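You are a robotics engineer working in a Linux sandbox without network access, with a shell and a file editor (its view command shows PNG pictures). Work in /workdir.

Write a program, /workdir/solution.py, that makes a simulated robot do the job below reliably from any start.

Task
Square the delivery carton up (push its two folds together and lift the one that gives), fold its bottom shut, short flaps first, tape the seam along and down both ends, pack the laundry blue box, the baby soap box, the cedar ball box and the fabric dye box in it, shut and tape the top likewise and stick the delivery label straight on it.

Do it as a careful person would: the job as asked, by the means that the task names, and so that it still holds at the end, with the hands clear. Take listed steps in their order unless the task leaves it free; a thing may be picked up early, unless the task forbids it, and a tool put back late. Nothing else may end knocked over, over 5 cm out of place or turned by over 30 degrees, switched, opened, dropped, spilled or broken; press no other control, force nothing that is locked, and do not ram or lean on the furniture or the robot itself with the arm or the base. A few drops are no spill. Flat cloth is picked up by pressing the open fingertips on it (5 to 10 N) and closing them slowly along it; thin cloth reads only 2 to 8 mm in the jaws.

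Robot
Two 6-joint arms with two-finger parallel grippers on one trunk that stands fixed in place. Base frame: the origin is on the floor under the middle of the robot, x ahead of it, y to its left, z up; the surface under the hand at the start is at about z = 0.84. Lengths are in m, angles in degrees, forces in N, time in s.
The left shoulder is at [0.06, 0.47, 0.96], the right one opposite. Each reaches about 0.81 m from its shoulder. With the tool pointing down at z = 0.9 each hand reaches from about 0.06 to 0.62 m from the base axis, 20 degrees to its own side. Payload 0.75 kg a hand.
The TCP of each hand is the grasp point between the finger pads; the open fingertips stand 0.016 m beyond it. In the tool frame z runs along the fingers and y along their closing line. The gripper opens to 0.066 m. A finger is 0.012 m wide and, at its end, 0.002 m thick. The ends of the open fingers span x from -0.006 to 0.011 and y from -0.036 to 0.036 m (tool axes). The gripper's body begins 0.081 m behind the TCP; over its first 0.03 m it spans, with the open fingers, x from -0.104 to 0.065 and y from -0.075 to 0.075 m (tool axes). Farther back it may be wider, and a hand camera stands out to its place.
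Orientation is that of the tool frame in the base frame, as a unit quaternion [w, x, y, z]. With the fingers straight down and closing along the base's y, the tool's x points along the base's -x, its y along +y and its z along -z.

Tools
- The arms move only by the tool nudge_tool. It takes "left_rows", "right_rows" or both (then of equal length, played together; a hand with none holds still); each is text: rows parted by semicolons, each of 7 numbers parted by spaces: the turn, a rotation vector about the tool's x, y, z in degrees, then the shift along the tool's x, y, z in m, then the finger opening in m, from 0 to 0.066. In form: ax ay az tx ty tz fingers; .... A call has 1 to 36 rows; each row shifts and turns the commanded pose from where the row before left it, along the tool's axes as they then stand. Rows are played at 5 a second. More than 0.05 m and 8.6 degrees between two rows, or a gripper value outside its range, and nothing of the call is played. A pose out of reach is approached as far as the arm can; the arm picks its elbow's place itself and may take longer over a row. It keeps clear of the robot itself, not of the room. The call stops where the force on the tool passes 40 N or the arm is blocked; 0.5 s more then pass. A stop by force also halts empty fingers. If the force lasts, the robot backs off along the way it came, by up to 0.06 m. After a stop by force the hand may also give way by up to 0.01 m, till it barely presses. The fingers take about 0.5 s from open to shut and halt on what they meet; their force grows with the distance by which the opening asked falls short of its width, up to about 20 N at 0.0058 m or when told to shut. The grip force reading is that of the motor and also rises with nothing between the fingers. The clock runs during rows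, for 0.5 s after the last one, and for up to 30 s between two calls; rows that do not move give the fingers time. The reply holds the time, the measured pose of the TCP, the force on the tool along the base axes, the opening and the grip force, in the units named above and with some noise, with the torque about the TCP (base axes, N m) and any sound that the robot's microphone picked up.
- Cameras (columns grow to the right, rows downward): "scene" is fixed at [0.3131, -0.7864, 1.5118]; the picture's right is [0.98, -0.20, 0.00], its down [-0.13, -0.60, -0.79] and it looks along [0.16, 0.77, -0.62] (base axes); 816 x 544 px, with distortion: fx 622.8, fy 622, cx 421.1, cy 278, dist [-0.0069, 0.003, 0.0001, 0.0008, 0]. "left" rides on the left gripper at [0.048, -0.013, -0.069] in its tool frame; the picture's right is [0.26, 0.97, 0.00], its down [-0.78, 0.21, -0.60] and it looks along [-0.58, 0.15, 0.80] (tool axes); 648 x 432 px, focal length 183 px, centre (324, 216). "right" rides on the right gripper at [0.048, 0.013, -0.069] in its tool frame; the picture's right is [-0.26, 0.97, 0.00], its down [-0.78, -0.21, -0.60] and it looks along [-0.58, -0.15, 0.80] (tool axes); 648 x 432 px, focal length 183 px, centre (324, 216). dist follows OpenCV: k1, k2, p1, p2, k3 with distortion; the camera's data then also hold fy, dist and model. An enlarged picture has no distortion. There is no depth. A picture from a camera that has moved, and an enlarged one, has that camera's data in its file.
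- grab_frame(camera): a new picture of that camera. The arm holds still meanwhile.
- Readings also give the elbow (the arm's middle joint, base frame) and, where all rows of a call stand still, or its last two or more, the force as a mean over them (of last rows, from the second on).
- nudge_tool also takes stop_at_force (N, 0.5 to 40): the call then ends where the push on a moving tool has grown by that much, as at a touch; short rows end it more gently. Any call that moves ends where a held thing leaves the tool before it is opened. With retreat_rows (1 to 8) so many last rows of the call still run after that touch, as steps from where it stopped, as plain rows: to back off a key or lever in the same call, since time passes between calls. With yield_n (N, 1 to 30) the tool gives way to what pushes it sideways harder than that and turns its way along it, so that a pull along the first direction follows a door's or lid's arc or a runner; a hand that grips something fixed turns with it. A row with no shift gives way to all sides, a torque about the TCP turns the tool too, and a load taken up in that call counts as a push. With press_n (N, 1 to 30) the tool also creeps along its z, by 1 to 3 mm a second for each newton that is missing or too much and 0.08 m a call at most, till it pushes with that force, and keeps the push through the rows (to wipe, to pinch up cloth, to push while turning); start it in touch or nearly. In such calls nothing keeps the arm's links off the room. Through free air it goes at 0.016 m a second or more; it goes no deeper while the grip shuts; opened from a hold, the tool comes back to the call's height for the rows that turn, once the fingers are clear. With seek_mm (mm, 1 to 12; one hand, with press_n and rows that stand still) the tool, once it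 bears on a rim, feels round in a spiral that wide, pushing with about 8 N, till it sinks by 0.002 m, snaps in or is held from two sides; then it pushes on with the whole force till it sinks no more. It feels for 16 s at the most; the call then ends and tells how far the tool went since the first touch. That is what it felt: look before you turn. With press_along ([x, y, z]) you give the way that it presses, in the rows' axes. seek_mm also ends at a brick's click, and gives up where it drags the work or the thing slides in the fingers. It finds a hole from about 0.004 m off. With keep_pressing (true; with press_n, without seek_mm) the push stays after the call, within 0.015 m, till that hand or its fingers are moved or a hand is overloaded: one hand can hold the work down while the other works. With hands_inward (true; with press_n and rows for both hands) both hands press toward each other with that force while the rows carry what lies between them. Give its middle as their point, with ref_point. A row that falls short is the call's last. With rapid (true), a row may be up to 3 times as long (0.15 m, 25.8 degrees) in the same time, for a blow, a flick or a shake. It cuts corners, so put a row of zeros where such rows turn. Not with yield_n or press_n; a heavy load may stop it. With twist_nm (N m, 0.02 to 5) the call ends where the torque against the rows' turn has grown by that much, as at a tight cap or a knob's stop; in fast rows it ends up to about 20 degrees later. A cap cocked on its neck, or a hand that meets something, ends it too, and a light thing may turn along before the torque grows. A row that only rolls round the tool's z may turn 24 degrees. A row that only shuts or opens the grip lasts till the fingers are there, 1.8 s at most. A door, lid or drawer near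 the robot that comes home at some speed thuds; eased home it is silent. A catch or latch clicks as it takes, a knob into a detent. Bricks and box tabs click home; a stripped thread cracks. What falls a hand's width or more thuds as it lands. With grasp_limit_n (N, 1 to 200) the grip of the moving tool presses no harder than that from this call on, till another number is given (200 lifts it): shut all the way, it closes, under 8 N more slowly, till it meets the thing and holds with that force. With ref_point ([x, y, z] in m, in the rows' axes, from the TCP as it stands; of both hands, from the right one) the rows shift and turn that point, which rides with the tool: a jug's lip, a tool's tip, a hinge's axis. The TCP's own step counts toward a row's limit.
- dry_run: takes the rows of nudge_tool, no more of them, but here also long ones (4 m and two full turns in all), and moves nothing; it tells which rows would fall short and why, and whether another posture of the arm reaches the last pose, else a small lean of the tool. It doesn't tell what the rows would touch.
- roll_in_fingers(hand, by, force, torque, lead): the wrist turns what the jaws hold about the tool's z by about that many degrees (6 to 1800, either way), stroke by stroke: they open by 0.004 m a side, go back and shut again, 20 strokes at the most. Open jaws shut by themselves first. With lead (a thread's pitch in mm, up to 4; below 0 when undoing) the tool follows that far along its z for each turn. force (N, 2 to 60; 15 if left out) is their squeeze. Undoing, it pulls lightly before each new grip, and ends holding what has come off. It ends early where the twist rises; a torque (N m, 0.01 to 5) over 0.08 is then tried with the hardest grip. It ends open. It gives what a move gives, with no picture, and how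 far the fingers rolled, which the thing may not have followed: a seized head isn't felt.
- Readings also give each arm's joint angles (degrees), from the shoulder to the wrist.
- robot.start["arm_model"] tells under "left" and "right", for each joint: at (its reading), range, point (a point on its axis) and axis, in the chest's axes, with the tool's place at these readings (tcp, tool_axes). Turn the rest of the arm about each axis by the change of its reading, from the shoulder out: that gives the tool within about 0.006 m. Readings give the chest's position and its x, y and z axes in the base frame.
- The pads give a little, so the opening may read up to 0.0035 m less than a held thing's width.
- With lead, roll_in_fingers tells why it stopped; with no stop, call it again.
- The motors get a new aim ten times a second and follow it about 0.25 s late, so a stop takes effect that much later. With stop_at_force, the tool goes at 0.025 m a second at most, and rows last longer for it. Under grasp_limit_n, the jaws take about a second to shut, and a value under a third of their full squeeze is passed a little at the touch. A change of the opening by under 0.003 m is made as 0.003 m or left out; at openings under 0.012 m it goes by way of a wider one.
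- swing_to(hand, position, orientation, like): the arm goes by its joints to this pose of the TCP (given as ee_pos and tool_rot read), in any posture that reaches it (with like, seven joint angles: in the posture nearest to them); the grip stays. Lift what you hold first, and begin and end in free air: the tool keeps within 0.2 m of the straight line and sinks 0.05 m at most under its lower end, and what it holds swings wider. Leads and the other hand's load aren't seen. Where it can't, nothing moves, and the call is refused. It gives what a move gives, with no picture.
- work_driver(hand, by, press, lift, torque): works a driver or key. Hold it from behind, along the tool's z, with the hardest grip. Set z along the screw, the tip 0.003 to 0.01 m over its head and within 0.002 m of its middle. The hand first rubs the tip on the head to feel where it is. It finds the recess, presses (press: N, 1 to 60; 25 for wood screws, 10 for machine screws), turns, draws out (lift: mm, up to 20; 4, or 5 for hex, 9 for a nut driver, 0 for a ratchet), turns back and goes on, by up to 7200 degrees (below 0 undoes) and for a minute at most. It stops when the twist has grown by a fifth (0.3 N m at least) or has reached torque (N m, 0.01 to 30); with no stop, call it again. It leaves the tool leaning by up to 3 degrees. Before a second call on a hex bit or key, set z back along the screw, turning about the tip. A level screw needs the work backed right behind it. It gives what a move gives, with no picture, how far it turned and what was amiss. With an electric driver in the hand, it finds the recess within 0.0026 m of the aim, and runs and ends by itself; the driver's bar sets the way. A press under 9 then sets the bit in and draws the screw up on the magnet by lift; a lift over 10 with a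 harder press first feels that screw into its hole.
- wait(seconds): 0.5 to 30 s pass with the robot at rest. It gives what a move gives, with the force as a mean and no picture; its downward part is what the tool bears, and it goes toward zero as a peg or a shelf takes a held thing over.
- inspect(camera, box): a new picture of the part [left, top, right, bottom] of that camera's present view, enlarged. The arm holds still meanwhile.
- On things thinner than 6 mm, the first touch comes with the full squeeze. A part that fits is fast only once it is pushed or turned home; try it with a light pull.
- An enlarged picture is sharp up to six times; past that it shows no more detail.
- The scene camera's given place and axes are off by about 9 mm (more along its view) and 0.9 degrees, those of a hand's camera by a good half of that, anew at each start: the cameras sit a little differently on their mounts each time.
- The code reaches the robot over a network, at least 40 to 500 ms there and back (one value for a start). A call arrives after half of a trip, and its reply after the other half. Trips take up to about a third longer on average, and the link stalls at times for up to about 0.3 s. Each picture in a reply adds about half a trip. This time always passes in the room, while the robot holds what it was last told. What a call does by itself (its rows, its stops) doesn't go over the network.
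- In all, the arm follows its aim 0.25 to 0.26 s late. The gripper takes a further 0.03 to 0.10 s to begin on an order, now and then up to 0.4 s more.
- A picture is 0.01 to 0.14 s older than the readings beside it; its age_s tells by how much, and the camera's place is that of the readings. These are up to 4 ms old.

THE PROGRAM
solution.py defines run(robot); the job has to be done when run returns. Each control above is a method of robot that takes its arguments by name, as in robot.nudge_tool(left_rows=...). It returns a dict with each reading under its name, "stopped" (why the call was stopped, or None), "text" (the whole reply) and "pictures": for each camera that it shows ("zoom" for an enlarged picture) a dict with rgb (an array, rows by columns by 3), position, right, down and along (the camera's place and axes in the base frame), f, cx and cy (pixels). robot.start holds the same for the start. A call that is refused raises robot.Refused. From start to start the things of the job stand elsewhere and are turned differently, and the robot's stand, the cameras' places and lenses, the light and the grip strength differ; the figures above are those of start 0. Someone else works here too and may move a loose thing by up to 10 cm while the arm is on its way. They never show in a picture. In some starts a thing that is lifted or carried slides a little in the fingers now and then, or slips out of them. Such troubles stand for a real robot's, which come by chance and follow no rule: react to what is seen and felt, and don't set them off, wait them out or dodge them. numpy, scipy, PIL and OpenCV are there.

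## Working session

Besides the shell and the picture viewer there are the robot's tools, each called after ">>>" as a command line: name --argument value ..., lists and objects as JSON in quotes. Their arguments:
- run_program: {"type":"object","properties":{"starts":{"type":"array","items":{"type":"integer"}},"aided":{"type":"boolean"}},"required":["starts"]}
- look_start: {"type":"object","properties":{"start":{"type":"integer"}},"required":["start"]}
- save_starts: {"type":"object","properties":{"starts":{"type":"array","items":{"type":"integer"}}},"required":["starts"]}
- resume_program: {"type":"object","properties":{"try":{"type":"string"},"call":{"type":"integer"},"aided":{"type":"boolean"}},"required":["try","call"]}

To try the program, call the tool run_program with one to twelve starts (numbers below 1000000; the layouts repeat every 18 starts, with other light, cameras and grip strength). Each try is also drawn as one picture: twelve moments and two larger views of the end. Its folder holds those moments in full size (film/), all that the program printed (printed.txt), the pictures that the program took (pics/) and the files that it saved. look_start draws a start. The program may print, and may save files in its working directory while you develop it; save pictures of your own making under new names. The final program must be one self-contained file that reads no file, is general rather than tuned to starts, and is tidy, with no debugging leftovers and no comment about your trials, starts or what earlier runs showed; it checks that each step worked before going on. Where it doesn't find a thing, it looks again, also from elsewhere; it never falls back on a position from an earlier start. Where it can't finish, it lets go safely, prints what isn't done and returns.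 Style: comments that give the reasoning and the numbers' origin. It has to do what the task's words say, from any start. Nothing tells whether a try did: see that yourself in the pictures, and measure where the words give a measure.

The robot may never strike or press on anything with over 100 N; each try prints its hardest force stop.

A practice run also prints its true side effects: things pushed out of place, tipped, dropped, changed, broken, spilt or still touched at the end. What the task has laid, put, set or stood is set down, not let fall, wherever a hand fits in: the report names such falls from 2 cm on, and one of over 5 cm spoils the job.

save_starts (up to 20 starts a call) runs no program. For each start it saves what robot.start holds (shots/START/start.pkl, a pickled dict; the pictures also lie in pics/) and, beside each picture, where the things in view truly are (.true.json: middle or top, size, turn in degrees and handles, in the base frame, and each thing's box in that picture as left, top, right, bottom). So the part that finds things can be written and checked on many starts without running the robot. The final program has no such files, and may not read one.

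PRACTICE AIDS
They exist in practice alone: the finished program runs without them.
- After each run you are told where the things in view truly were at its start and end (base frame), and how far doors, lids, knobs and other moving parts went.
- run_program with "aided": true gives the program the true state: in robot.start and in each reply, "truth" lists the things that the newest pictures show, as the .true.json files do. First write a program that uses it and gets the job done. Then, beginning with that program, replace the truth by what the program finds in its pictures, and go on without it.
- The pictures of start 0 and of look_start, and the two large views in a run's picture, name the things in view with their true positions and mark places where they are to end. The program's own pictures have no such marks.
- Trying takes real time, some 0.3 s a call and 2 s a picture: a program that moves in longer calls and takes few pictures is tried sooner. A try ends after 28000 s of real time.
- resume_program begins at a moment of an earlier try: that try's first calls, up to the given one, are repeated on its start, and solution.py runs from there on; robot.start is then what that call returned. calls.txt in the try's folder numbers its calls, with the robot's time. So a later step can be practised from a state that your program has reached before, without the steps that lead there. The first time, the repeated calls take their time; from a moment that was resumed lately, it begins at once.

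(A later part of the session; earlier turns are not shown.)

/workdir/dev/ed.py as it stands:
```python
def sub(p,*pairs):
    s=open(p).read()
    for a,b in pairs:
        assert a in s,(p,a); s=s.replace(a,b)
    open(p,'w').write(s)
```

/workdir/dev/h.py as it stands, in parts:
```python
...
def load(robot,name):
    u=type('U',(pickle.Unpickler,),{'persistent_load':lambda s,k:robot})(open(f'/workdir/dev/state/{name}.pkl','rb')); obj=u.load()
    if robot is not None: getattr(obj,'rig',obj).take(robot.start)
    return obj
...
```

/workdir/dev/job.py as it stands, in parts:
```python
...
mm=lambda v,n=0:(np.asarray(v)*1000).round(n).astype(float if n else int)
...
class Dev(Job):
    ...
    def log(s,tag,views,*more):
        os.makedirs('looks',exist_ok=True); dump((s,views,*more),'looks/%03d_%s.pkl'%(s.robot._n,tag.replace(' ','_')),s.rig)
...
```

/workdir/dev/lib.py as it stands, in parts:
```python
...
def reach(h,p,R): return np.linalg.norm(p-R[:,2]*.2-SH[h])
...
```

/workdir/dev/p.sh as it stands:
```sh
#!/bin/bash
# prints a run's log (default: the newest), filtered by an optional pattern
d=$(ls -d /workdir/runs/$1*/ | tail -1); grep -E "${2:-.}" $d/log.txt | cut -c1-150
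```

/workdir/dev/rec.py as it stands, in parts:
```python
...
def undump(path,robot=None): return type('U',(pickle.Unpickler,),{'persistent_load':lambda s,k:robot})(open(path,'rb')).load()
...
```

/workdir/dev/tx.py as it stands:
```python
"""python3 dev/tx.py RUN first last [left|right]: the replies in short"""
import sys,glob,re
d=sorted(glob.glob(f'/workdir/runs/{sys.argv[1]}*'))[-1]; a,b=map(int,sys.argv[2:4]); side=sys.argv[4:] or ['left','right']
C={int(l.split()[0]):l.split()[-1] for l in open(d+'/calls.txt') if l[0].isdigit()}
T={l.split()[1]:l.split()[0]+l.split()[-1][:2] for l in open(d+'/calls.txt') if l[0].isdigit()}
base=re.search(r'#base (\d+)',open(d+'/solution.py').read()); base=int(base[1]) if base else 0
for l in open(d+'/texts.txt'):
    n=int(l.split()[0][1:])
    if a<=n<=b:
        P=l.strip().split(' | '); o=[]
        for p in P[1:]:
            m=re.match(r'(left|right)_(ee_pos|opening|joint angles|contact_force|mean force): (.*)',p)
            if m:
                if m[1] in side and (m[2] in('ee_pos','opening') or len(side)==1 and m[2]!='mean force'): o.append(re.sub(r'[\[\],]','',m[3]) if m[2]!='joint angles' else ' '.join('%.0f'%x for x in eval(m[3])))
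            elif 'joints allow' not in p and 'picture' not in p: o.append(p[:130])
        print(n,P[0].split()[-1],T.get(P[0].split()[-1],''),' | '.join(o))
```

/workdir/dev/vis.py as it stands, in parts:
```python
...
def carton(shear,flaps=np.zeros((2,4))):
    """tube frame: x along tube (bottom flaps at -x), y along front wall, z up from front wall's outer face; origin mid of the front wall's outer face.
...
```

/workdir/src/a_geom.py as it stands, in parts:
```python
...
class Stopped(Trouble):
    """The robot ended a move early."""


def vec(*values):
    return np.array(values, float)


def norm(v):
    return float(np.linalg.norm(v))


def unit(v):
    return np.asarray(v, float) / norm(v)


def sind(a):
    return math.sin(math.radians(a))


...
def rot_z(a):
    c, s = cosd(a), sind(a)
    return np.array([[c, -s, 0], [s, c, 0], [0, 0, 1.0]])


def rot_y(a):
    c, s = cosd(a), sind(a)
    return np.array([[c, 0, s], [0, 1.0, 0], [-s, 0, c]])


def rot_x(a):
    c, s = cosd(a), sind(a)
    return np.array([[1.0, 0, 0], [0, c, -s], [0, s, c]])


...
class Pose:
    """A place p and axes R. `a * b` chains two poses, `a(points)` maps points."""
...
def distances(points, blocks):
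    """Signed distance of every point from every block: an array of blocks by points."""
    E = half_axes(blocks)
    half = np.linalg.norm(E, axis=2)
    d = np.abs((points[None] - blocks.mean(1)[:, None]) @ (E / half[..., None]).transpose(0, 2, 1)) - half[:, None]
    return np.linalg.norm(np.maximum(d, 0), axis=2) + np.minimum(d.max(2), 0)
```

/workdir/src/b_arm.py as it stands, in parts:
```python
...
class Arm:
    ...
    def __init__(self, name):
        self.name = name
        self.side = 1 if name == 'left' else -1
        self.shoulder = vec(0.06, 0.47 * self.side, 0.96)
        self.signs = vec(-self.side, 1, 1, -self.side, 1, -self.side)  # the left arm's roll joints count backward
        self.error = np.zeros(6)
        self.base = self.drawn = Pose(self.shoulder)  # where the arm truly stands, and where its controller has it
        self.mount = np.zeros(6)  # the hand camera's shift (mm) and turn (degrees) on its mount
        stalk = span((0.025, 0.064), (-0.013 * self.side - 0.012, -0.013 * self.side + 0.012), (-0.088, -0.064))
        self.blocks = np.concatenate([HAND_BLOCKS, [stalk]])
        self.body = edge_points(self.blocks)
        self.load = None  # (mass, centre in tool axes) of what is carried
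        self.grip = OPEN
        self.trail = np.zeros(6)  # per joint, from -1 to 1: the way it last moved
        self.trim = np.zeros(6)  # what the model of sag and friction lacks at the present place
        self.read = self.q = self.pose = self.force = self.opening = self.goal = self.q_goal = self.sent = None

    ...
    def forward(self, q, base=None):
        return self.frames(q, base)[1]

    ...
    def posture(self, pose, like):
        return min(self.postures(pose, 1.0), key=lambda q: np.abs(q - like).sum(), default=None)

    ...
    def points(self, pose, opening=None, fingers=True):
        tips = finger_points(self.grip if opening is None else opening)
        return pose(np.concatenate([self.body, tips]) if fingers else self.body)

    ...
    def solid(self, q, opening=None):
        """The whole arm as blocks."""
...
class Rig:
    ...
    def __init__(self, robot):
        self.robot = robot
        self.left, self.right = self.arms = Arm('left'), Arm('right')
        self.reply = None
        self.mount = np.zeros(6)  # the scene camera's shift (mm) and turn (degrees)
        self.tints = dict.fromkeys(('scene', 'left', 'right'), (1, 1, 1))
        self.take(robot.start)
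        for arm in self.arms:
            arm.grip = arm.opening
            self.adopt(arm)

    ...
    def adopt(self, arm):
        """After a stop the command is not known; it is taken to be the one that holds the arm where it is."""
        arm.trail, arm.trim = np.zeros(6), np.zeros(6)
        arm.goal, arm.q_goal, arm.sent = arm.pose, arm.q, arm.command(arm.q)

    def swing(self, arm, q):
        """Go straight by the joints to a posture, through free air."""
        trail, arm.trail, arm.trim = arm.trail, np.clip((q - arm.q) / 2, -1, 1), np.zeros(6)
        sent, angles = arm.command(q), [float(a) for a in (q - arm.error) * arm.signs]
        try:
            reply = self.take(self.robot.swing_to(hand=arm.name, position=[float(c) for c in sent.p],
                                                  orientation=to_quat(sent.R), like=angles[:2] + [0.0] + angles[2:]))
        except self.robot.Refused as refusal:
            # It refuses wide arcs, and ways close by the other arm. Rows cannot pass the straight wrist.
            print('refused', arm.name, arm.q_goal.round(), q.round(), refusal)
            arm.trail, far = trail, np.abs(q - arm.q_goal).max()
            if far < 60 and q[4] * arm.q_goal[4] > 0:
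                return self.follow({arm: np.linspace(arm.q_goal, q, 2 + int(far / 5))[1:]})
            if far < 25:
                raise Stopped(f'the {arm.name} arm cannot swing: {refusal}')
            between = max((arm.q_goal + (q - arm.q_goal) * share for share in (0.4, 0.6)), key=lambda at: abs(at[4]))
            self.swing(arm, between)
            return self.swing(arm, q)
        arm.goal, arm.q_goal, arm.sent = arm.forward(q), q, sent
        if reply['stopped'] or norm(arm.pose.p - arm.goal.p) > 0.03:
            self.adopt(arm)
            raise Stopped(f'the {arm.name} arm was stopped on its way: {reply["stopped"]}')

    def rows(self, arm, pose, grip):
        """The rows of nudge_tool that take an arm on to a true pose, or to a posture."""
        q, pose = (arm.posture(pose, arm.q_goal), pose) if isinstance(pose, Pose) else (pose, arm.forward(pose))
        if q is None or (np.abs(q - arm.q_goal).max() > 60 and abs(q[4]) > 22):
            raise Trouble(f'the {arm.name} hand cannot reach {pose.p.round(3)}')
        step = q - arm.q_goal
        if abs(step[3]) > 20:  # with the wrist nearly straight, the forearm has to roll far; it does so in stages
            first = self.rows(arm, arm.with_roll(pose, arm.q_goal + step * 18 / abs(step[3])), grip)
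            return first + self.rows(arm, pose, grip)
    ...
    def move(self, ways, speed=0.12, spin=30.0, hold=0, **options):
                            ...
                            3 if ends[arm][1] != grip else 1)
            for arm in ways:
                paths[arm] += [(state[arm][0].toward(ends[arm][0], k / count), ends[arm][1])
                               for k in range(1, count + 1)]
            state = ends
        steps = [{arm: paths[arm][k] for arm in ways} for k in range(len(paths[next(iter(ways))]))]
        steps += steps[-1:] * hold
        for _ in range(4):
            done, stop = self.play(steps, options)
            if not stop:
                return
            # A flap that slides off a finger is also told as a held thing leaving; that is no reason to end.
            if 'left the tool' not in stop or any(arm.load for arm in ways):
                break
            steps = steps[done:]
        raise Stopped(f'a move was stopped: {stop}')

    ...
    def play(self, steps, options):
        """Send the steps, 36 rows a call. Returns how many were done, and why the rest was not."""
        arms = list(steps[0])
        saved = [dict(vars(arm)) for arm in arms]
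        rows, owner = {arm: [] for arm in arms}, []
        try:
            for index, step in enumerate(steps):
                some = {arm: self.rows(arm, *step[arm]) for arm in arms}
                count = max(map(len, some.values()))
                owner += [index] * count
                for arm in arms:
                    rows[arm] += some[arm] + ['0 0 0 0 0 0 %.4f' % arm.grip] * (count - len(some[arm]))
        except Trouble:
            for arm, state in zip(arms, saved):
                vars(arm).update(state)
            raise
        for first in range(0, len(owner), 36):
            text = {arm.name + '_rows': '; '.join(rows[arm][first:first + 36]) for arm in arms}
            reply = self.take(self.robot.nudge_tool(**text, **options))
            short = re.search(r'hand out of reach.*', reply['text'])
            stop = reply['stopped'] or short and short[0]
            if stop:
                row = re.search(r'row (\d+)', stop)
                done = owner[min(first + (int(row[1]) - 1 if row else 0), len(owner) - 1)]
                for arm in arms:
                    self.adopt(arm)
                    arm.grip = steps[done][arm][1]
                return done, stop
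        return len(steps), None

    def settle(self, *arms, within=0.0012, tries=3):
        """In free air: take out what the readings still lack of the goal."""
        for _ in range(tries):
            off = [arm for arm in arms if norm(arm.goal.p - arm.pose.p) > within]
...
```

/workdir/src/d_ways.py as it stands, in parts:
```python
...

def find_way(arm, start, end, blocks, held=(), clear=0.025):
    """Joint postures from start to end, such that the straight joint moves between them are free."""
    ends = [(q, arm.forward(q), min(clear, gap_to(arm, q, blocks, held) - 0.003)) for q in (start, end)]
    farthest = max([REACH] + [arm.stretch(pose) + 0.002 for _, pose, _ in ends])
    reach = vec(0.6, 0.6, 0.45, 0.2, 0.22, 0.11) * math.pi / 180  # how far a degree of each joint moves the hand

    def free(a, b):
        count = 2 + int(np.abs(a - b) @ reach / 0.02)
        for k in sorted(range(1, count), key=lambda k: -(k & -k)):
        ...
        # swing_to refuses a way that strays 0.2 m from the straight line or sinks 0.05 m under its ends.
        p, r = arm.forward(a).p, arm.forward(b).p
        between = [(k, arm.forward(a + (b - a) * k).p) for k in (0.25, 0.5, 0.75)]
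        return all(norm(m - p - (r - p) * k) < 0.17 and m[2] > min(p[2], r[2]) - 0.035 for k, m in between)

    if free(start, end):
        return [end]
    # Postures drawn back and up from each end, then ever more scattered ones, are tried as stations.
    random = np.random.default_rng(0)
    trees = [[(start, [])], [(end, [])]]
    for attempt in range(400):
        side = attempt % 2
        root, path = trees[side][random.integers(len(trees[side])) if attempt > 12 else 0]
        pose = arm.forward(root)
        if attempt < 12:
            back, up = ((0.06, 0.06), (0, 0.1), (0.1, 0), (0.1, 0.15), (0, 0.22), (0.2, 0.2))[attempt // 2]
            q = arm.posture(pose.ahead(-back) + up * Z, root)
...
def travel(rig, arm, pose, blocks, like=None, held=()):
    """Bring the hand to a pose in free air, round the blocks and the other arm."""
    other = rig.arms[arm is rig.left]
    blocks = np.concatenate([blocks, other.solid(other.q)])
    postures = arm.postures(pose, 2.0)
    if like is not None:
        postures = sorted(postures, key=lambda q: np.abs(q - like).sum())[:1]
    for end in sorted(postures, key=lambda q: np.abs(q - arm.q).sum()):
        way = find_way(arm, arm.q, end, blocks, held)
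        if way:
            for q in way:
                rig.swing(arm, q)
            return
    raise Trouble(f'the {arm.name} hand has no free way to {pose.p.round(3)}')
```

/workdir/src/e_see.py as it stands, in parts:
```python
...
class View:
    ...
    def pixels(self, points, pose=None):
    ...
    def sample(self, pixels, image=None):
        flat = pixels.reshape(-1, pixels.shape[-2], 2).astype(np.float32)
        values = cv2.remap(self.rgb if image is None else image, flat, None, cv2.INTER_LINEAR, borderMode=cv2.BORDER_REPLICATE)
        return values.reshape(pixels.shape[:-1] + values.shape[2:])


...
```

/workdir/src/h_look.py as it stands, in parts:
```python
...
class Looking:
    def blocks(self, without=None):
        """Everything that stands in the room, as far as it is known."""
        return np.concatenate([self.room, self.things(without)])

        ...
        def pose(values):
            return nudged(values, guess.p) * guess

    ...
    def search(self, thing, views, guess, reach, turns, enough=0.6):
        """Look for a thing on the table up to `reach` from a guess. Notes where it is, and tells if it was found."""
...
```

>>> resume_program --try "103_start14" --call 183 --aided true

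```text
start 14: the program ran to its end; ended at 367 s after 70 calls; force stops 0; side effects: pc carton back bottom is still touched; pc carton front bottom is still touched; pc gun is still touched; picture: runs/108_start14/film.png
truly, at the start (base frame, m): laundry blue box middle [0.485, 0.143, 0.869], turned -91.0 degrees; delivery carton inside top [0.45, -0.165, 0.918], turned -90.0 degrees; baby soap box middle [0.483, 0.033, 0.868], turned -91.0 degrees; cedar ball box middle [0.4, 0.145, 0.87], turned -91.0 degrees; fabric dye box middle [0.398, 0.035, 0.867], turned -91.0 degrees; delivery label middle [0.609, 0.086, 0.926], turned -91.0 degrees; delivery carton left bottom flap middle [0.41, -0.13, 0.848], turned to 0.0 degrees (shut 90.0, open 0.0); delivery carton front bottom flap middle [0.406, -0.165, 0.842], turned to 0.0 degrees (shut 90.0, open 0.0); delivery carton left wall middle [0.495, -0.13, 0.848], turned to 2.0 degrees (shut 90.0, open 0.0); delivery carton back bottom flap middle [0.406, -0.315, 0.851], turned to 0.0 degrees (shut 90.0, open 0.0); delivery carton right bottom flap middle [0.41, -0.35, 0.844], turned to -0.0 degrees (shut 90.0, open 0.0); delivery carton back wall middle [0.495, -0.315, 0.851], turned to 178.0 degrees (shut 90.0, open 0.0); delivery carton left top flap middle [0.58, -0.13, 0.848], turned to 0.0 degrees (shut 90.0, open 0.0); delivery carton front top flap middle [0.584, -0.165, 0.842], turned to 0.0 degrees (shut 90.0, open 0.0); delivery carton right wall middle [0.495, -0.35, 0.844], turned to 2.0 degrees (shut 90.0, open 0.0); delivery carton back top flap middle [0.584, -0.315, 0.851], turned to 0.0 degrees (shut 90.0, open 0.0)
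truly, at the end (base frame, m): delivery carton middle [0.447, -0.142, 0.972], turned 120.0 degrees; laundry blue box middle [0.485, 0.143, 0.869], turned -91.0 degrees; delivery carton inside top [0.378, -0.18, 1.013], turned 120.0 degrees; baby soap box middle [0.483, 0.033, 0.868], turned -91.0 degrees; cedar ball box middle [0.4, 0.145, 0.87], turned -91.0 degrees; delivery label middle [0.609, 0.086, 0.926], turned -91.0 degrees; delivery carton back bottom flap middle [0.341, -0.193, 1.018], turned to 89.7 degrees (shut 90.0, open 0.0); delivery carton front bottom flap middle [0.411, -0.16, 1.021], turned to 90.3 degrees (shut 90.0, open 0.0); red tape gun middle [0.535, -0.439, 1.043], turned 120.0 degrees; delivery carton back wall middle [0.311, -0.214, 0.966], turned to 92.6 degrees (shut 90.0, open 0.0); delivery carton left bottom flap middle [0.415, -0.24, 1.019], turned to 90.3 degrees (shut 90.0, open 0.0); delivery carton back top flap middle [0.316, -0.216, 0.877], turned to 0.6 degrees (shut 90.0, open 0.0); delivery carton left wall middle [0.435, -0.275, 0.974], turned to 87.4 degrees (shut 90.0, open 0.0); delivery carton left top flap middle [0.439, -0.277, 0.89], turned to 0.9 degrees (shut 90.0, open 0.0); tape gun board middle [0.52, -0.519, 0.845], turned -90.0 degrees; goods board middle [0.529, 0.088, 0.845], turned -91.0 degrees
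truly, parts that move: delivery carton left bottom flap turns from 90 (shut) to 0 (open) degrees: 0 at the start, 0 to 90.3 on the way, 90.3 at the end; delivery carton front bottom flap turns from 90 (shut) to 0 (open) degrees: 0 at the start, 0 to 90.3 on the way, 90.3 at the end; delivery carton left wall turns from 90 (shut) to 0 (open) degrees: 2 at the start, 2 to 87.9 on the way, 87.4 at the end; delivery carton back bottom flap turns from 90 (shut) to 0 (open) degrees: 0 at the start, 0 to 90 on the way, 89.7 at the end; delivery carton right bottom flap turns from 90 (shut) to 0 (open) degrees: -0 at the start, -0 to 90.3 on the way, 90.2 at the end; delivery carton back wall turns from 90 (shut) to 0 (open) degrees: 178 at the start, 92.1 to 178 on the way, 92.6 at the end; delivery carton left top flap turns from 90 (shut) to 0 (open) degrees: 0 at the start, 0 to 1 on the way, 0.9 at the end; delivery carton front top flap turns from 90 (shut) to 0 (open) degrees: 0 at the start, 0 to 0 on the way, 0 at the end
```

```bash
cd /workdir; dev/p.sh 108; python3 dev/tr.py 108 1 200
```

```text
== tape call 1 t=0 made 0
refused right [36. -10. 70. 0. 121. 36.] [-14. 9. 101. 108. 48. 111.] it found no way there; nothing moved
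A 16
depth 0.019000000000000003 31
lateral -0.0034999999999999944 49
z -0.008000000000000014 63
== end call 71 made 69
2 dC 0 1 0 / 0.1 -0.1 -0.1 sh92 53 90 53 89 | L 128 -3 229 | ro -189 -3 130 ax 0 -57 defl 0 0 -3
3 dC 0 1 0 / 0.1 -0.1 -0.1 sh92 53 90 53 89 | L 73 0 69 | ro -188 -5 130 ax 0 -57 defl 0 0 -2
4 dC 0 1 0 / 0.1 -0.1 -0.1 sh92 53 90 53 89 | L 72 -2 67 | ro -188 -5 130 ax 0 -57 defl 0 -1 -2
5 dC 0 1 0 / 0.1 -0.1 -0.1 sh92 53 90 53 89 | L 71 0 67 | ro -188 -5 130 ax 0 -57 defl 0 -1 -2
6 dC 0 1 0 / 0.1 -0.1 -0.1 sh92 53 90 53 89 | L 71 2 68 | ro -188 -5 133 ax 0 -57 defl 1 -1 -2
7 dC 6 3 2 / -1.5 2.3 -0.1 sh92 90 90 90 90 | L 60 -2 6 | ro -202 -11 121 ax 3 -57 defl 1 -1 -2
8 dC 6 3 2 / -1.5 2.5 -0.1 sh92 90 90 90 90 | L 60 -2 6 | ro -207 -16 236 ax 3 -57 defl -4 -6 114
10 dC 6 3 2 / -1.5 2.6 -0.2 sh92 90 90 90 90 | L 60 -2 6 | ro -246 6 39 ax -39 40 defl -39 25 -202
11 dC 6 3 2 / -1.5 2.6 -0.2 sh92 90 90 90 90 | L 61 -2 6 | ro -188 -4 -4 ax 1 2 defl 65 -9 -51
12 dC 6 3 2 / -1.5 2.6 -0.2 sh92 90 90 90 90 | L 61 -2 6 | ro -188 -4 -4 ax 1 2 defl -1 2 -5
13 dC 6 3 2 / -1.5 2.6 -0.2 sh92 90 90 90 90 | L 61 -2 6 | ro -146 -2 -61 ax 1 2 defl -2 2 -7
14 dC 6 3 2 / -1.5 2.6 -0.2 sh92 90 90 90 90 | L 61 -2 6 | ro -147 0 -54 ax 1 2 defl -3 3 -10
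15 dC 6 3 2 / -1.5 2.7 -0.3 sh92 90 90 90 90 | L 61 -1 6 | ro -149 0 -50 ax 1 2 defl -3 2 -10
16 dC 6 3 2 / -1.5 2.7 -0.3 sh92 90 90 90 90 | L 61 -1 6 | ro -147 0 -46 ax 1 2 defl -3 3 -9
17 dC 6 3 2 / -1.5 2.7 -0.3 sh92 90 90 90 90 | L 61 -1 6 | ro -140 -2 -47 ax 1 2 defl -1 2 -10
18 dC 6 3 2 / -1.5 2.7 -0.3 sh92 90 90 90 90 | L 61 -1 6 | ro -138 -2 -47 ax 1 2 defl -1 1 -10
19 dC 6 3 2 / -1.5 2.7 -0.3 sh92 90 90 90 90 | L 61 -1 6 | ro -137 -1 -45 ax 0 2 defl -1 2 -9
20 dC 6 3 2 / -1.5 2.7 -0.3 sh92 90 90 90 90 | L 61 -1 6 | ro -136 -2 -47 ax 1 2 defl -1 1 -9
21 dC 6 3 2 / -1.5 2.7 -0.3 sh92 90 90 90 90 | L 61 -1 6 | ro -134 -2 -46 ax 1 2 defl -2 1 -9
22 dC 6 3 2 / -1.5 2.7 -0.3 sh92 90 90 90 90 | L 61 -1 6 | ro -133 -3 -46 ax 1 2 defl -2 1 -9
23 dC 6 3 2 / -1.5 2.7 -0.3 sh92 90 90 90 90 | L 61 -1 6 | ro -131 -3 -46 ax 1 2 defl -1 1 -9
24 dC 6 3 2 / -1.6 2.7 -0.3 sh92 90 90 90 90 | L 61 -2 6 | ro -129 -2 -46 ax 1 2 defl -2 2 -9
25 dC 6 3 2 / -1.6 2.7 -0.3 sh92 90 90 90 90 | L 61 -1 6 | ro -128 -1 -47 ax 1 2 defl -1 2 -10
26 dC 6 3 2 / -1.6 2.7 -0.3 sh92 90 90 90 90 | L 61 -1 6 | ro -127 -1 -46 ax 1 2 defl -2 2 -10
27 dC 7 3 3 / -1.9 3.0 -0.1 sh92 90 90 90 90 | L 60 -2 6 | ro -127 -2 -47 ax 1 2 defl -3 1 -10
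28 dC 8 4 3 / -2.0 3.4 -0.3 sh92 90 90 90 90 | L 59 -3 6 | ro -127 -3 -50 ax 1 3 defl -3 1 -11
29 dC 8 4 3 / -2.1 3.4 -0.3 sh92 90 90 90 90 | L 59 -3 6 | ro -127 -5 -48 ax 1 3 defl -5 1 -11
30 dC 8 4 3 / -2.1 3.4 -0.3 sh92 90 90 90 90 | L 59 -3 6 | ro -127 -4 -49 ax 1 3 defl -6 1 -11
31 dC 8 4 3 / -2.1 3.4 -0.3 sh92 90 90 90 90 | L 59 -3 6 | ro -127 -3 -50 ax 1 3 defl -7 1 -11 rip
32 dC 7 3 2 / -1.6 2.8 0.0 sh92 90 90 90 90 | L 60 -2 6 | ro -147 -1 -44 ax 1 2 defl -3 3 -7
33 dC 7 3 2 / -1.6 2.8 0.0 sh92 90 90 90 90 | L 60 -2 6 | ro -144 13 -26 ax 1 2 defl 0 1 -9
34 dC 7 3 2 / -1.6 2.8 0.0 sh92 90 90 90 90 | L 60 -2 6 | ro -145 17 -28 ax 1 2 defl 0 2 -9
35 dC 7 3 2 / -1.6 2.8 0.0 sh92 90 90 90 90 | L 61 -2 6 | ro -145 16 -28 ax 1 2 defl -1 3 -9
36 dC 8 4 3 / -2.1 3.5 -0.1 sh92 90 90 90 90 | L 58 -3 6 | ro -126 14 -32 ax 1 3 defl -8 0 -12 rip
37 dC 8 4 3 / -2.0 3.5 -0.1 sh92 90 90 90 90 | L 58 -3 6 | ro -127 11 -30 ax 1 2 defl -9 -1 -10
38 dC 8 4 3 / -2.0 3.5 0.0 sh92 90 90 90 90 | L 58 -3 6 | ro -127 8 -32 ax 2 2 defl -8 0 -10
39 dC 8 4 3 / -2.1 3.5 0.1 sh92 90 90 90 90 | L 59 -3 6 | ro -126 8 -30 ax 2 2 defl -9 0 -11
40 dC 8 4 3 / -2.1 3.4 0.2 sh92 90 90 90 90 | L 59 -3 6 | ro -127 7 -30 ax 2 2 defl -8 0 -10
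41 dC 8 4 3 / -2.1 3.4 0.2 sh92 90 90 90 90 | L 59 -3 6 | ro -127 5 -32 ax 2 2 defl -9 0 -10
42 dC 8 4 3 / -2.1 3.4 0.2 sh92 90 90 90 90 | L 59 -3 6 | ro -127 4 -32 ax 2 3 defl -8 0 -11
43 dC 8 3 3 / -2.0 3.4 0.1 sh92 90 90 90 90 | L 59 -2 6 | ro -127 3 -30 ax 2 3 defl -8 0 -11
44 dC 8 3 3 / -2.1 3.4 0.1 sh92 90 90 90 90 | L 59 -2 6 | ro -127 2 -32 ax 2 3 defl -9 1 -10
45 dC 8 3 3 / -2.0 3.4 0.1 sh92 90 90 90 90 | L 59 -2 6 | ro -127 0 -32 ax 2 2 defl -8 0 -11
46 dC 8 3 3 / -2.0 3.4 0.1 sh92 90 90 90 90 | L 59 -2 6 | ro -126 -2 -31 ax 2 2 defl -8 1 -11
47 dC 8 3 3 / -2.1 3.4 0.1 sh92 90 90 90 90 | L 59 -2 6 | ro -126 -4 -30 ax 2 2 defl -9 0 -11
48 dC 8 3 3 / -2.1 3.5 0.1 sh92 90 90 90 90 | L 59 -2 6 | ro -127 -4 -31 ax 2 3 defl -9 1 -11
49 dC 8 3 3 / -2.0 3.4 0.1 sh92 90 90 90 90 | L 59 -2 6 | ro -128 -6 -33 ax 2 3 defl -9 0 -11
50 dC 7 2 3 / -1.7 2.8 0.2 sh92 90 90 90 90 | L 61 -1 6 | ro -145 0 -26 ax 1 2 defl -1 2 -6
51 dC 7 2 3 / -1.7 2.8 0.2 sh92 90 90 90 90 | L 61 -1 6 | ro -147 2 -28 ax 1 2 defl -2 2 -5
52 dC 7 2 3 / -1.7 2.8 0.2 sh92 90 90 90 90 | L 61 -1 6 | ro -146 -3 -29 ax 2 2 defl -1 0 -5
53 dC 8 3 3 / -2.1 3.5 0.0 sh92 90 90 90 90 | L 59 -2 6 | ro -127 -1 -34 ax 2 3 defl -8 2 -10
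54 dC 8 3 3 / -2.0 3.5 0.1 sh92 90 90 90 90 | L 59 -2 6 | ro -127 0 -33 ax 1 3 defl -8 3 -13
55 dC 8 4 3 / -2.0 3.5 0.1 sh92 90 90 90 90 | L 58 -2 6 | ro -128 -2 -33 ax 2 3 defl -8 3 -13
56 dC 8 4 3 / -2.0 3.5 0.2 sh93 90 90 90 90 | L 58 -3 6 | ro -127 -3 -31 ax 2 3 defl -8 3 -14
57 dC 8 4 3 / -2.0 3.5 0.2 sh93 90 90 90 90 | L 58 -3 6 | ro -127 -2 -28 ax 2 3 defl -8 2 -13
58 dC 8 4 3 / -1.9 3.5 0.1 sh93 90 90 90 90 | L 58 -2 6 | ro -127 -3 -24 ax 2 3 defl -8 2 -13
59 dC 8 4 3 / -2.0 3.5 0.2 sh93 90 90 90 90 | L 58 -2 6 | ro -128 -4 -25 ax 2 3 defl -8 2 -13
60 dC 9 4 3 / -2.0 3.5 0.2 sh93 90 90 90 90 | L 58 -2 6 | ro -128 -4 -24 ax 2 3 defl -7 2 -14
61 dC 8 3 3 / -1.9 3.4 0.2 sh93 90 90 90 90 | L 58 -2 6 | ro -127 -4 -21 ax 2 3 defl -7 1 -14
62 dC 8 3 3 / -1.9 3.4 0.2 sh93 90 90 90 90 | L 58 -2 6 | ro -128 -5 -19 ax 2 3 defl -7 0 -13
63 dC 9 4 3 / -2.0 3.5 0.2 sh93 90 90 90 90 | L 58 -2 6 | ro -127 -3 -16 ax 1 3 defl -7 1 -13
64 dC 9 4 3 / -2.0 3.5 -0.3 sh93 90 90 90 90 | L 57 -2 6 | ro -127 -5 -26 ax 2 2 defl -7 1 -11 rip
65 dC 10 5 3 / -2.1 3.4 -0.6 sh93 90 90 90 90 | L 57 -3 6 | ro -127 -6 -34 ax 1 3 defl -7 1 -9
66 dC 10 5 3 / -2.1 3.5 -0.6 sh93 90 90 90 90 | L 57 -3 6 | ro -127 -6 -44 ax 1 3 defl -8 1 -10 rip
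67 dC 10 5 3 / -2.1 3.5 -0.6 sh93 90 90 90 90 | L 57 -3 6 | ro -127 -7 -53 ax 2 2 defl -8 0 -9
68 dC 10 5 3 / -2.1 3.5 -0.7 sh93 90 90 90 90 | L 57 -3 6 | ro -127 -6 -63 ax 2 2 defl -8 -1 -8
69 dC 10 5 3 / -2.1 3.5 -0.7 sh93 90 90 90 90 | L 57 -2 6 | ro -128 -6 -74 ax 1 3 defl -9 -2 -8
70 dC 9 4 2 / -1.9 3.0 -0.6 sh93 90 90 90 90 | L 59 -2 6 | ro -162 -7 -31 ax 1 2 defl -1 0 -6
71 dC 9 4 2 / -1.9 3.0 -0.6 sh93 90 90 90 90 | L 59 -2 6 | ro -163 -6 -32 ax 1 2 defl -1 0 -6
```

```bash
cd /workdir; ls runs/108_start14/pics | tail -3; python3 - <<'E'
import cv2,glob
f=sorted(glob.glob('/workdir/runs/108_start14/pics/*scene.png'))[-1]
im=cv2.imread(f); print(im.shape)
cv2.imwrite('/tmp/m.png',cv2.resize(im[150:420,300:640],None,fx=2.5,fy=2.5,interpolation=cv2.INTER_CUBIC))
E
```

```text
228_scene.png
289_scene.json
289_scene.png
(544, 816, 3)
```

View /tmp/m.png

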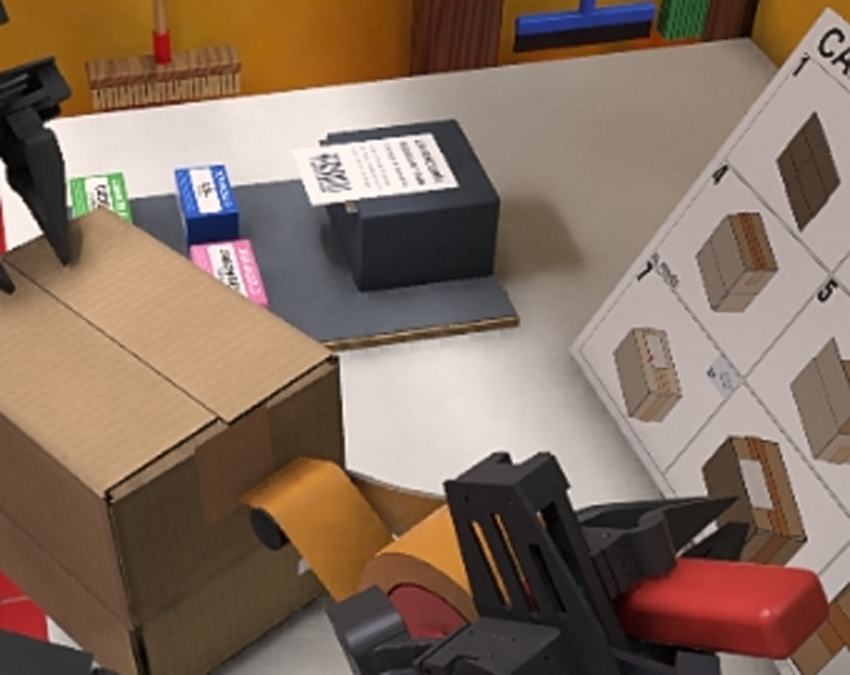

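```bash
cd /workdir; cat > /tmp/a.py <<'E'
import sys; sys.path.insert(0,'/workdir/dev')
from job import *
import matplotlib
E
cat > /tmp/a.py <<'E'
import sys; sys.path.insert(0,'/workdir/dev')
from job import *
for d in sorted(glob.glob('/workdir/runs/103*')):
    L=open(d+'/log.txt').read()
    for step in ('turn','label'):
        m=re.search(rf'\[(\d+)\] see carton.*\n== {step}',L)
        if not m: continue
        j,V,_,c,t=undump(glob.glob(f'{d}/looks/{int(m[1]):03d}_carton.pkl')[0])[:5]
        for side in (-1,1,0):
          for v in V[:3]:
            n=c.pose.R@(X*side if side else Z)
            P=(lambda z,y:c.pose((side*END,y,LID-z))) if side else (lambda z,y:c.pose((z*3-.105,y,LID)))
            cs=unit(v.pose.p-P(.03,0))@n
            if cs<.2 or (side==0 and d[-1]!='2'): continue
            o=[]
            for z in np.arange(.002,.07,.004):
                f=lambda ys:np.median(np.log(v.sample(v.pixels(np.array([P(z,y) for y in ys])[None]))[0]+4),0)
                e=f(np.r_[-.016,-.012,-.008,.008,.012,.016])-f(np.r_[-.05,-.045,-.04,-.035,.035,.04,.045,.05]); o.append(e[0]-e[2])
            print(d[-3:],step[0],side,v.camera[0],'%.1f'%cs,' '.join('%d'%(x*100) for x in o))
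E
python3 /tmp/a.py
```

```text
rt0 t -1 s 0.5 40 28 8 5 3 2 1 0 1 0 0 0 0 1 0 2 -1
rt0 t 1 l 0.8 95 87 77 76 53 2 0 0 0 2 0 0 1 0 1 1 0
t14 t -1 s 0.5 22 8 0 0 0 0 -1 0 2 5 8 7 9 10 6 1 1
t14 t 1 l 0.8 78 98 90 87 86 87 86 87 85 84 86 84 84 86 65 11 0
rt2 t -1 s 0.2 44 32 12 -4 -17 -21 -30 -32 -29 -29 -27 -27 -28 -27 -26 -21 -16
rt2 t 1 l 0.8 67 93 86 85 81 85 79 87 83 84 83 85 83 85 71 19 2
rt2 t 0 l 0.4 62 77 80 79 80 82 80 81 82 82 84 83 84 83 84 85 86
rt2 t 0 r 0.6 66 70 70 73 75 81 79 82 83 85 86 86 86 86 87 89 76
rt2 t 0 s 0.8 81 83 83 79 81 81 84 106 102 104 90 89 82 80 89 85 44
rt2 l 1 l 0.5 51 82 97 92 92 90 90 91 88 66 27 27 64 85 84 85 87
rt2 l 0 l 0.6 87 84 84 85 86 86 87 85 83 84 84 85 85 83 81 76 75
rt2 l 0 r 0.6 76 73 73 74 77 80 84 85 85 86 88 87 88 86 87 87 82
rt2 l 0 s 0.8 83 83 82 81 81 77 100 85 66 31 19 20 19 38 -6 -13 0
rt3 t 1 l 0.8 83 81 78 74 74 73 72 72 72 69 69 70 69 67 57 11 1
rt3 l 1 l 0.5 53 99 98 96 93 94 95 95 96 95 95 96 95 94 94 95 94
rt4 t 1 l 0.7 99 94 90 88 86 87 86 88 87 85 85 86 85 84 71 10 1
rt5 t 1 l 0.8 85 75 70 67 66 64 67 65 63 64 64 64 60 66 48 6 1
```

```bash
cd /workdir; tail -4 runs/103_start0/log.txt | cut -c1-200 | head -3; n=$(tail -1 runs/103_start0/texts.txt | cut -d' ' -f1 | tr -d '#'); python3 dev/tx.py 103_start0 $((n-2)) $n left; cat runs/103_start0/printed.txt | tail -3 | cut -c1-300; ls runs/103_start2; grep -E "side effects" -r runs/103_start2/*.txt | cut -c1-400; python3 dev/tx.py 103_start2 356 368
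```

```text
 File "/workdir/src/b_arm.py", line 283, in move
 raise Stopped(f'a move was stopped: {stop}')
a_geom.Stopped: a move was stopped: stopped in row 5 (left hand): the held thing left the tool; the commanded pose is now the measured one
303 484.6 299nu 0.4296 0.2139 0.8985 | -8.0 1.7 2.7 | 0.0657 | 20 18 0 106 44 52 80
304 487.4 300nu 0.4279 0.2158 0.8688 | -4.8 1.7 4.3 | 0.0415 | 20 21 0 108 48 49 75
305 489.4 301nu 0.4315 0.216 0.9295 | -0.1 -0.1 -0.9 | 0.0 | 20 15 0 104 41 56 85 | stopped in row 5 (left hand): the held thing left the tool; the commanded pose is now the measured one
TROUBLE pack a move was stopped: stopped in row 5 (left hand): the held thing left the tool; the commanded pose is now the measured one
before_crease.pkl
before_gun.pkl
before_gun2.pkl
before_home.pkl
before_label.pkl
before_lay.pkl
before_long.pkl
before_open.pkl
before_pack.pkl
before_short.pkl
before_short2.pkl
before_spread.pkl
before_stand.pkl
before_survey.pkl
before_tape.pkl
before_tape2.pkl
before_top.pkl
before_turn.pkl
calls.txt
film
film.png
log.txt
looks
pics
printed.txt
solution.py
texts.txt
356 709.4 351nu 0.3517 0.0274 1.0496 | 0.042 | 0.4092 -0.1261 0.9924 | 0.0543
357 711.1 352nu 0.3518 0.0271 1.0494 | 0.042 | 0.4092 -0.1265 0.9927 | 0.0661
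358 714.2 353sw 0.3517 0.0269 1.0492 | 0.042 | 0.3499 -0.0555 1.1138 | 0.0661
359 taken  
360 taken  
361 717.5 356nu 0.3514 0.0267 1.0488 | 0.042 | 0.3504 -0.0386 1.0871 | 0.0661
362 720.9 357nu 0.3518 0.0269 1.0485 | 0.0389 | 0.3503 -0.0255 1.0596 | 0.0389
363 723.1 358nu 0.3498 0.0957 1.0583 | 0.0658 | 0.35 -0.0251 1.0597 | 0.0392
364 taken  
365 taken  
366 726.8 361sw 0.3489 0.0974 1.0583 | 0.0658 | 0.3091 -0.0592 1.153 | 0.0 | heard: thud | stopped (right hand): the held thing left the tool; the commanded pose is now the measured one
367 728.5 362sw 0.349 0.0973 1.0585 | 0.0658 | 0.2952 -0.1392 1.0979 | 0.0
368 730.0 363sw 0.3491 0.0973 1.0587 | 0.0658 | 0.2565 -0.2606 1.1381 | 0.0
```

```bash
cd /workdir; grep -h "^pick" runs/103*/log.txt | cut -c1-110 | head -20; cat > /tmp/a.py <<'E'
import sys; sys.path.insert(0,'/workdir/dev')
from job import *
j=undump('/workdir/runs/103_start3/before_pack.pkl'); L,R=j.left,j.right; c=j.carton; box=j.boxes[3]
floor=2*CARD-LID
for lean,gx,dep in [(18,.021,.012),(22,.007,.022),(26,.007,.022),(30,.007,.022),(26,.007,.019),(26,.011,.02),(30,.011,.02)]:
    grip=tip(vec(gx,0,box.size[2]/2-dep),aim(180,90-lean)); o=[]
    for dip in (45,50,55):
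        lg=tip(vec(-.014,0,box.size[2]/2-.021),aim(0,dip,180)); place=Pose((.33,-.05,1.05),rot_z(-70)*1@rot_y(12))
        ql=L.posture(place*lg,vec(-60,0,100,0,60,150)); o.append(distances(R.points(place*grip,.04),L.solid(ql,.04)[3:]).min())
    s=[]
    for tilt in (12,15,18):
      g=[]
      for end,side in ((1,-1),(-1,-1),(1,1),(-1,1)):
        p=c.pose*Pose((.046*end,.032*side,floor+box.size[2]/2+.012),rot_x(tilt*side)@rot_z(90+90*end))*grip
        g.append(distances(R.points(p,box.size[1]+.008),c.blocks()).min())
      s.append(mm(g))
    print(lean,gx,dep,'hands',mm(o),'stow',*s)
E
python3 /tmp/a.py
```

```text
pick laundry blue box [np.float64(0.013088180154337973), 50, 0, 0] [-18. 15. 103. -46. 57. -86.] 0.40599313741
pick laundry blue box [np.float64(0.0131670739217697), 50, 0, 0] [-22. 25. 86. -43. 61. -91.] 0.46697310744654
pick baby soap box [np.float64(0.00508323928517318), 45, 0, 0] [-32. 34. 73. -47. 56. -99.] 0.5078456582111461
pick cedar ball box [np.float64(0.015274433029594792), 50, 0, 0] [-27. 11. 107. -47. 53. -89.] 0.3885587222203
pick fabric dye box [np.float64(0.00909434580761024), 50, 0, 0] [-40. 22. 92. -43. 48. -104.] 0.44659670889403
pick laundry blue box [np.float64(0.013437382550235272), 50, 0, 0] [-9. 22. 91. -44. 68. -81.] 0.4484758458100
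pick baby soap box [np.float64(0.005129345126688259), 45, 0, 0] [-21. 27. 85. 130. -60. 93.] 0.469118854913506
pick cedar ball box [np.float64(0.011786963980489883), 50, 0, 0] [-47. 35. 69. 27. 106. 44.] 0.51597956251814
pick fabric dye box [np.float64(0.0093087595315135), 50, 0, 0] [-27. 14. 104. -47. 52. -90.] 0.398614352066320
pick laundry blue box [np.float64(0.013585813476770715), 50, 0, 0] [-4. 12. 107. -44. 66. -73.] 0.387391594931
pick baby soap box [np.float64(0.005070324675181549), 45, 0, 0] [-18. 16. 104. -53. 57. -79.] 0.40277051011175
pick cedar ball box [np.float64(0.011993874597092797), 50, 0, 0] [-48. 22. 90. 25. 99. 38.] 0.4525433215533458
pick fabric dye box [np.float64(0.009475429603302204), 50, 0, 0] [-25. 3. 120. -49. 50. -85.] 0.33201307487378
pick laundry blue box [np.float64(0.013522401801668386), 50, 0, 0] [-9. 11. 107. -45. 64. -77.] 0.387923628006
pick baby soap box [np.float64(0.005149469418322021), 45, 0, 0] [-23. 17. 102. -53. 55. -83.] 0.41152118419062
pick cedar ball box [np.float64(0.011646729229852701), 50, 0, 0] [-52. 26. 84. 24. 103. 37.] 0.474817088841679
pick fabric dye box [np.float64(0.009335637962819438), 50, 0, 0] [-31. 4. 117. -49. 47. -90.] 0.34426192120728
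18 0.021 0.012 hands [21 17 12] stow [5 5 3 3] [8 8 8 8] [6 6 6 6]
22 0.007 0.022 hands [9 8 7] stow [-1 -1 -1 -1] [-1 -1 -2 -2] [5 5 3 3]
26 0.007 0.022 hands [10 10  8] stow [ 0  0 -2 -2] [1 1 1 1] [1 1 0 0]
30 0.007 0.022 hands [11 10  9] stow [ 0  0 -1 -1] [-1 -1 -2 -2] [-1 -1  0  0]
26 0.007 0.019 hands [10  9  8] stow [-1 -1 -1 -1] [-2 -2 -1 -1] [4 4 2 2]
26 0.011 0.02 hands [14 13 12] stow [-2 -2  0  0] [-1 -1  0  0] [3 3 2 2]
30 0.011 0.02 hands [14 13 12] stow [-1 -1 -1 -1] [1 1 0 0] [-1 -1 -1 -1]
```

```bash
cd /workdir; cat > /tmp/a.py <<'E'
import sys; sys.path.insert(0,'/workdir/dev')
from job import *
j=undump('/workdir/runs/103_start3/before_pack.pkl'); L,R=j.left,j.right; c=j.carton; box=j.boxes[3]; print(c.flaps[1])
c.flaps[1]=-35,0,-35,0; B=c.blocks()
floor=2*CARD-LID; o=[]
for lean,tilt,y,yaw,x in itertools.product((14,18,22,26),(12,15,18,21,24),(.03,.034,.038,.042),(-8,0,8),(.046,.052)):
    grip=tip(vec(.009,0,box.size[2]/2-.021),aim(180,90-lean))
    p=c.pose*Pose((x,y,floor+box.size[2]/2+.013),rot_x(tilt)@rot_z(180+yaw))*grip
    o.append((round(1000*distances(R.points(p,box.size[1]+.008),B).min(),1),lean,tilt,y,yaw,x))
print(sorted(o)[::-1][:14])
o=[]
for lean,tilt,y,x in itertools.product((18,22,26),(0,5,10),(-.01,-.02,-.028),(.03,.034)):
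    grip=tip(vec(.009,0,box.size[2]/2-.021),aim(180,90-lean))
    p=c.pose*Pose((x,y,floor+box.size[2]/2+.003+.022*sind(tilt)),rot_y(-tilt)@rot_z(90))*grip
    o.append((round(1000*distances(R.points(p,box.size[1]+.008),B).min(),1),lean,tilt,y,x))
print(sorted(o)[::-1][:14])
E
python3 /tmp/a.py
```

```text
[-39.383   1.935 -35.544   2.338]
[(np.float64(5.1), 22, 21, 0.042, 8, 0.052), (np.float64(5.1), 22, 21, 0.042, 8, 0.046), (np.float64(4.5), 22, 18, 0.038, 8, 0.052), (np.float64(4.5), 22, 18, 0.038, 8, 0.046), (np.float64(4.2), 22, 21, 0.038, 0, 0.052), (np.float64(4.2), 22, 21, 0.038, 0, 0.046), (np.float64(4.2), 22, 18, 0.03, 0, 0.052), (np.float64(4.2), 22, 18, 0.03, 0, 0.046), (np.float64(4.1), 26, 21, 0.042, 8, 0.052), (np.float64(4.1), 26, 21, 0.042, 8, 0.046), (np.float64(3.8), 22, 15, 0.034, 8, 0.052), (np.float64(3.8), 22, 15, 0.034, 8, 0.046), (np.float64(3.8), 18, 24, 0.042, 0, 0.046), (np.float64(3.8), 18, 21, 0.038, 0, 0.046)]
[(np.float64(1.9), 26, 10, -0.02, 0.034), (np.float64(1.9), 26, 10, -0.02, 0.03), (np.float64(1.9), 26, 5, -0.02, 0.034), (np.float64(1.9), 26, 5, -0.02, 0.03), (np.float64(1.9), 26, 0, -0.02, 0.03), (np.float64(1.0), 18, 10, -0.028, 0.034), (np.float64(1.0), 18, 10, -0.028, 0.03), (np.float64(1.0), 18, 5, -0.028, 0.034), (np.float64(1.0), 18, 5, -0.028, 0.03), (np.float64(1.0), 18, 0, -0.028, 0.03), (np.float64(0.4), 26, 10, -0.028, 0.034), (np.float64(0.4), 26, 10, -0.028, 0.03), (np.float64(0.4), 26, 5, -0.028, 0.034), (np.float64(0.4), 26, 5, -0.028, 0.03)]
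```

```bash
cd /workdir; cat >> /tmp/a.py <<'E'
grip=tip(vec(.009,0,box.size[2]/2-.021),aim(180,90-26))
p=c.pose*Pose((.03,-.02,floor+box.size[2]/2+.003+.022*sind(5)),rot_y(-5)@rot_z(90))*grip
P=R.points(p,.048); D=distances(P,B); k=np.unravel_index(D.argmin(),D.shape); print(k,mm(c.pose.inv()(P[k[1]])),mm(p.inv()(P[k[1]])),c.flaps[0],mm(D.min(1)))
E
python3 /tmp/a.py | tail -1
```

```text
(np.int64(6), np.int64(196)) [25 80 42] [ 51   1 -88] [90. 90. 90. 90.] [60 14 46 58 39 56  2 14  6 10 14 10]
```

```bash
cd /workdir
python3 - <<'E'
import sys; sys.path.insert(0,'/workdir/dev')
from ed import sub
sub('src/a_geom.py',('''    """The robot ended a move early."""
''','''    """The robot ended a move early."""


class Lost(Trouble):
    """A held thing is no longer between the jaws."""
'''))
sub('src/b_arm.py',
('''        self.load = None  # (mass, centre in tool axes) of what is carried
''','''        self.load = None  # (mass, centre in tool axes, opening when it was gripped) of what is carried
'''),
('''        arm.goal, arm.q_goal, arm.sent = arm.forward(q), q, sent
        if reply['stopped'] or norm(arm.pose.p - arm.goal.p) > 0.03:
            self.adopt(arm)
            raise Stopped(f'the {arm.name} arm was stopped on its way: {reply["stopped"]}')
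''','''        arm.goal, arm.q_goal, arm.sent = arm.forward(q), q, sent
        short = reply['stopped'] or norm(arm.pose.p - arm.goal.p) > 0.03
        if short:
            self.adopt(arm)
        self.check_loads()
        if short:
            raise Stopped(f'the {arm.name} arm was stopped on its way: {reply["stopped"]}')

    def check_loads(self):
        for arm in self.arms:
            if arm.load and arm.opening < arm.load[2] / 2:
                raise Lost(f'what the {arm.name} hand held has slipped out')
'''),
('''            done, stop = self.play(steps, options)
            if not stop:
                return
            # A flap that slides off a finger is also told as a held thing leaving; that is no reason to end.
            if 'left the tool' not in stop or any(arm.load for arm in ways):
                break
''','''            done, stop = self.play(steps, options)
            if not stop:
                return
            # A flap that slides off a finger is also told as a held thing leaving; that is no reason to end.
            if 'left the tool' not in stop:
                break
'''),
('''                    arm.grip = steps[done][arm][1]
                return done, stop
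        return len(steps), None
''','''                    arm.grip = steps[done][arm][1]
                break
        else:
            done, stop = len(steps), None
        self.check_loads()
        return done, stop
'''),
('''            short = re.search(r'hand out of reach.*', reply['text'])
''','''            self.rips += len(re.findall(r'\\brip\\b', reply['text']))
            short = re.search(r'hand out of reach.*', reply['text'])
'''),
('''        self.reply = None
''','''        self.reply = None
        self.rips = 0  # how often the tape has been heard coming off its roll
'''))
sub('src/d_ways.py',
('''    for end in sorted(postures, key=lambda q: np.abs(q - arm.q).sum()):
        way = find_way(arm, arm.q, end, blocks, held)
''','''    for clear, end in itertools.product((0.025, 0.015, 0.008), sorted(postures, key=lambda q: np.abs(q - arm.q).sum())):
        way = find_way(arm, arm.q, end, blocks, held, clear)
'''),
('def find_way(arm, start, end, blocks, held=(), clear=0.025):','def find_way(arm, start, end, blocks, held, clear):'),
('random = np.random.default_rng(0)','random = np.random.default_rng(round(clear * 1000))'))
E
grep -n "opening" runs/103_start3/texts.txt | sed -n '88,100p' | sed -E 's/.*(#[0-9]+).*right_opening: ([0-9.]+).*/\1 \2/' | tr '\n' ' '; for r in 0 2 4 5 14; do a=$(grep -E "^== stand" runs/103_start$r/log.txt | cut -d' ' -f4); echo; python3 dev/tx.py 103_start$r $((a+5)) $((a+22)) | awk '{print $NF}' | tr '\n' ' '; done
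```

```text
#126 0.066 #127 0.0176 #128 0.0172 #129 0.0656 #130 0.0656 #132 0.0656 #135 0.0656 #136 0.0656 #137 0.0656 #138 0.0656 #139 0.0656 #140 0.0656 #141 0.0656 
0.04 0.04 0.04 0.003 0.003 0.003 0.003 0.03 0.03 0.03 taken 0.066 0.066 taken taken 0.066 0.066 0.066 
0.0025 0.0025 0.0025 0.0025 0.0297 0.0297 0.0297 taken 0.0655 0.0655 taken taken 0.0655 0.0655 0.0655 0.0655 0.0655 0.0655 
0.04 0.04 0.0024 0.0024 0.0024 0.0024 0.0296 0.0296 0.0296 taken 0.0656 0.0656 taken taken 0.0656 0.0656 0.0656 0.0656 
0.0399 0.0399 0.0028 0.0028 0.0028 0.0028 0.0028 0.0028 taken taken 0.0028 0.0028 0.0028 0.0297 0.0297 0.0297 taken 0.0658 
0.0028 0.0028 0.0028 0.0028 0.0298 0.0298 0.0298 taken 0.0658 0.0658 taken taken 0.0658 0.0658 0.0658 0.0658 0.0658 0.0658 
```

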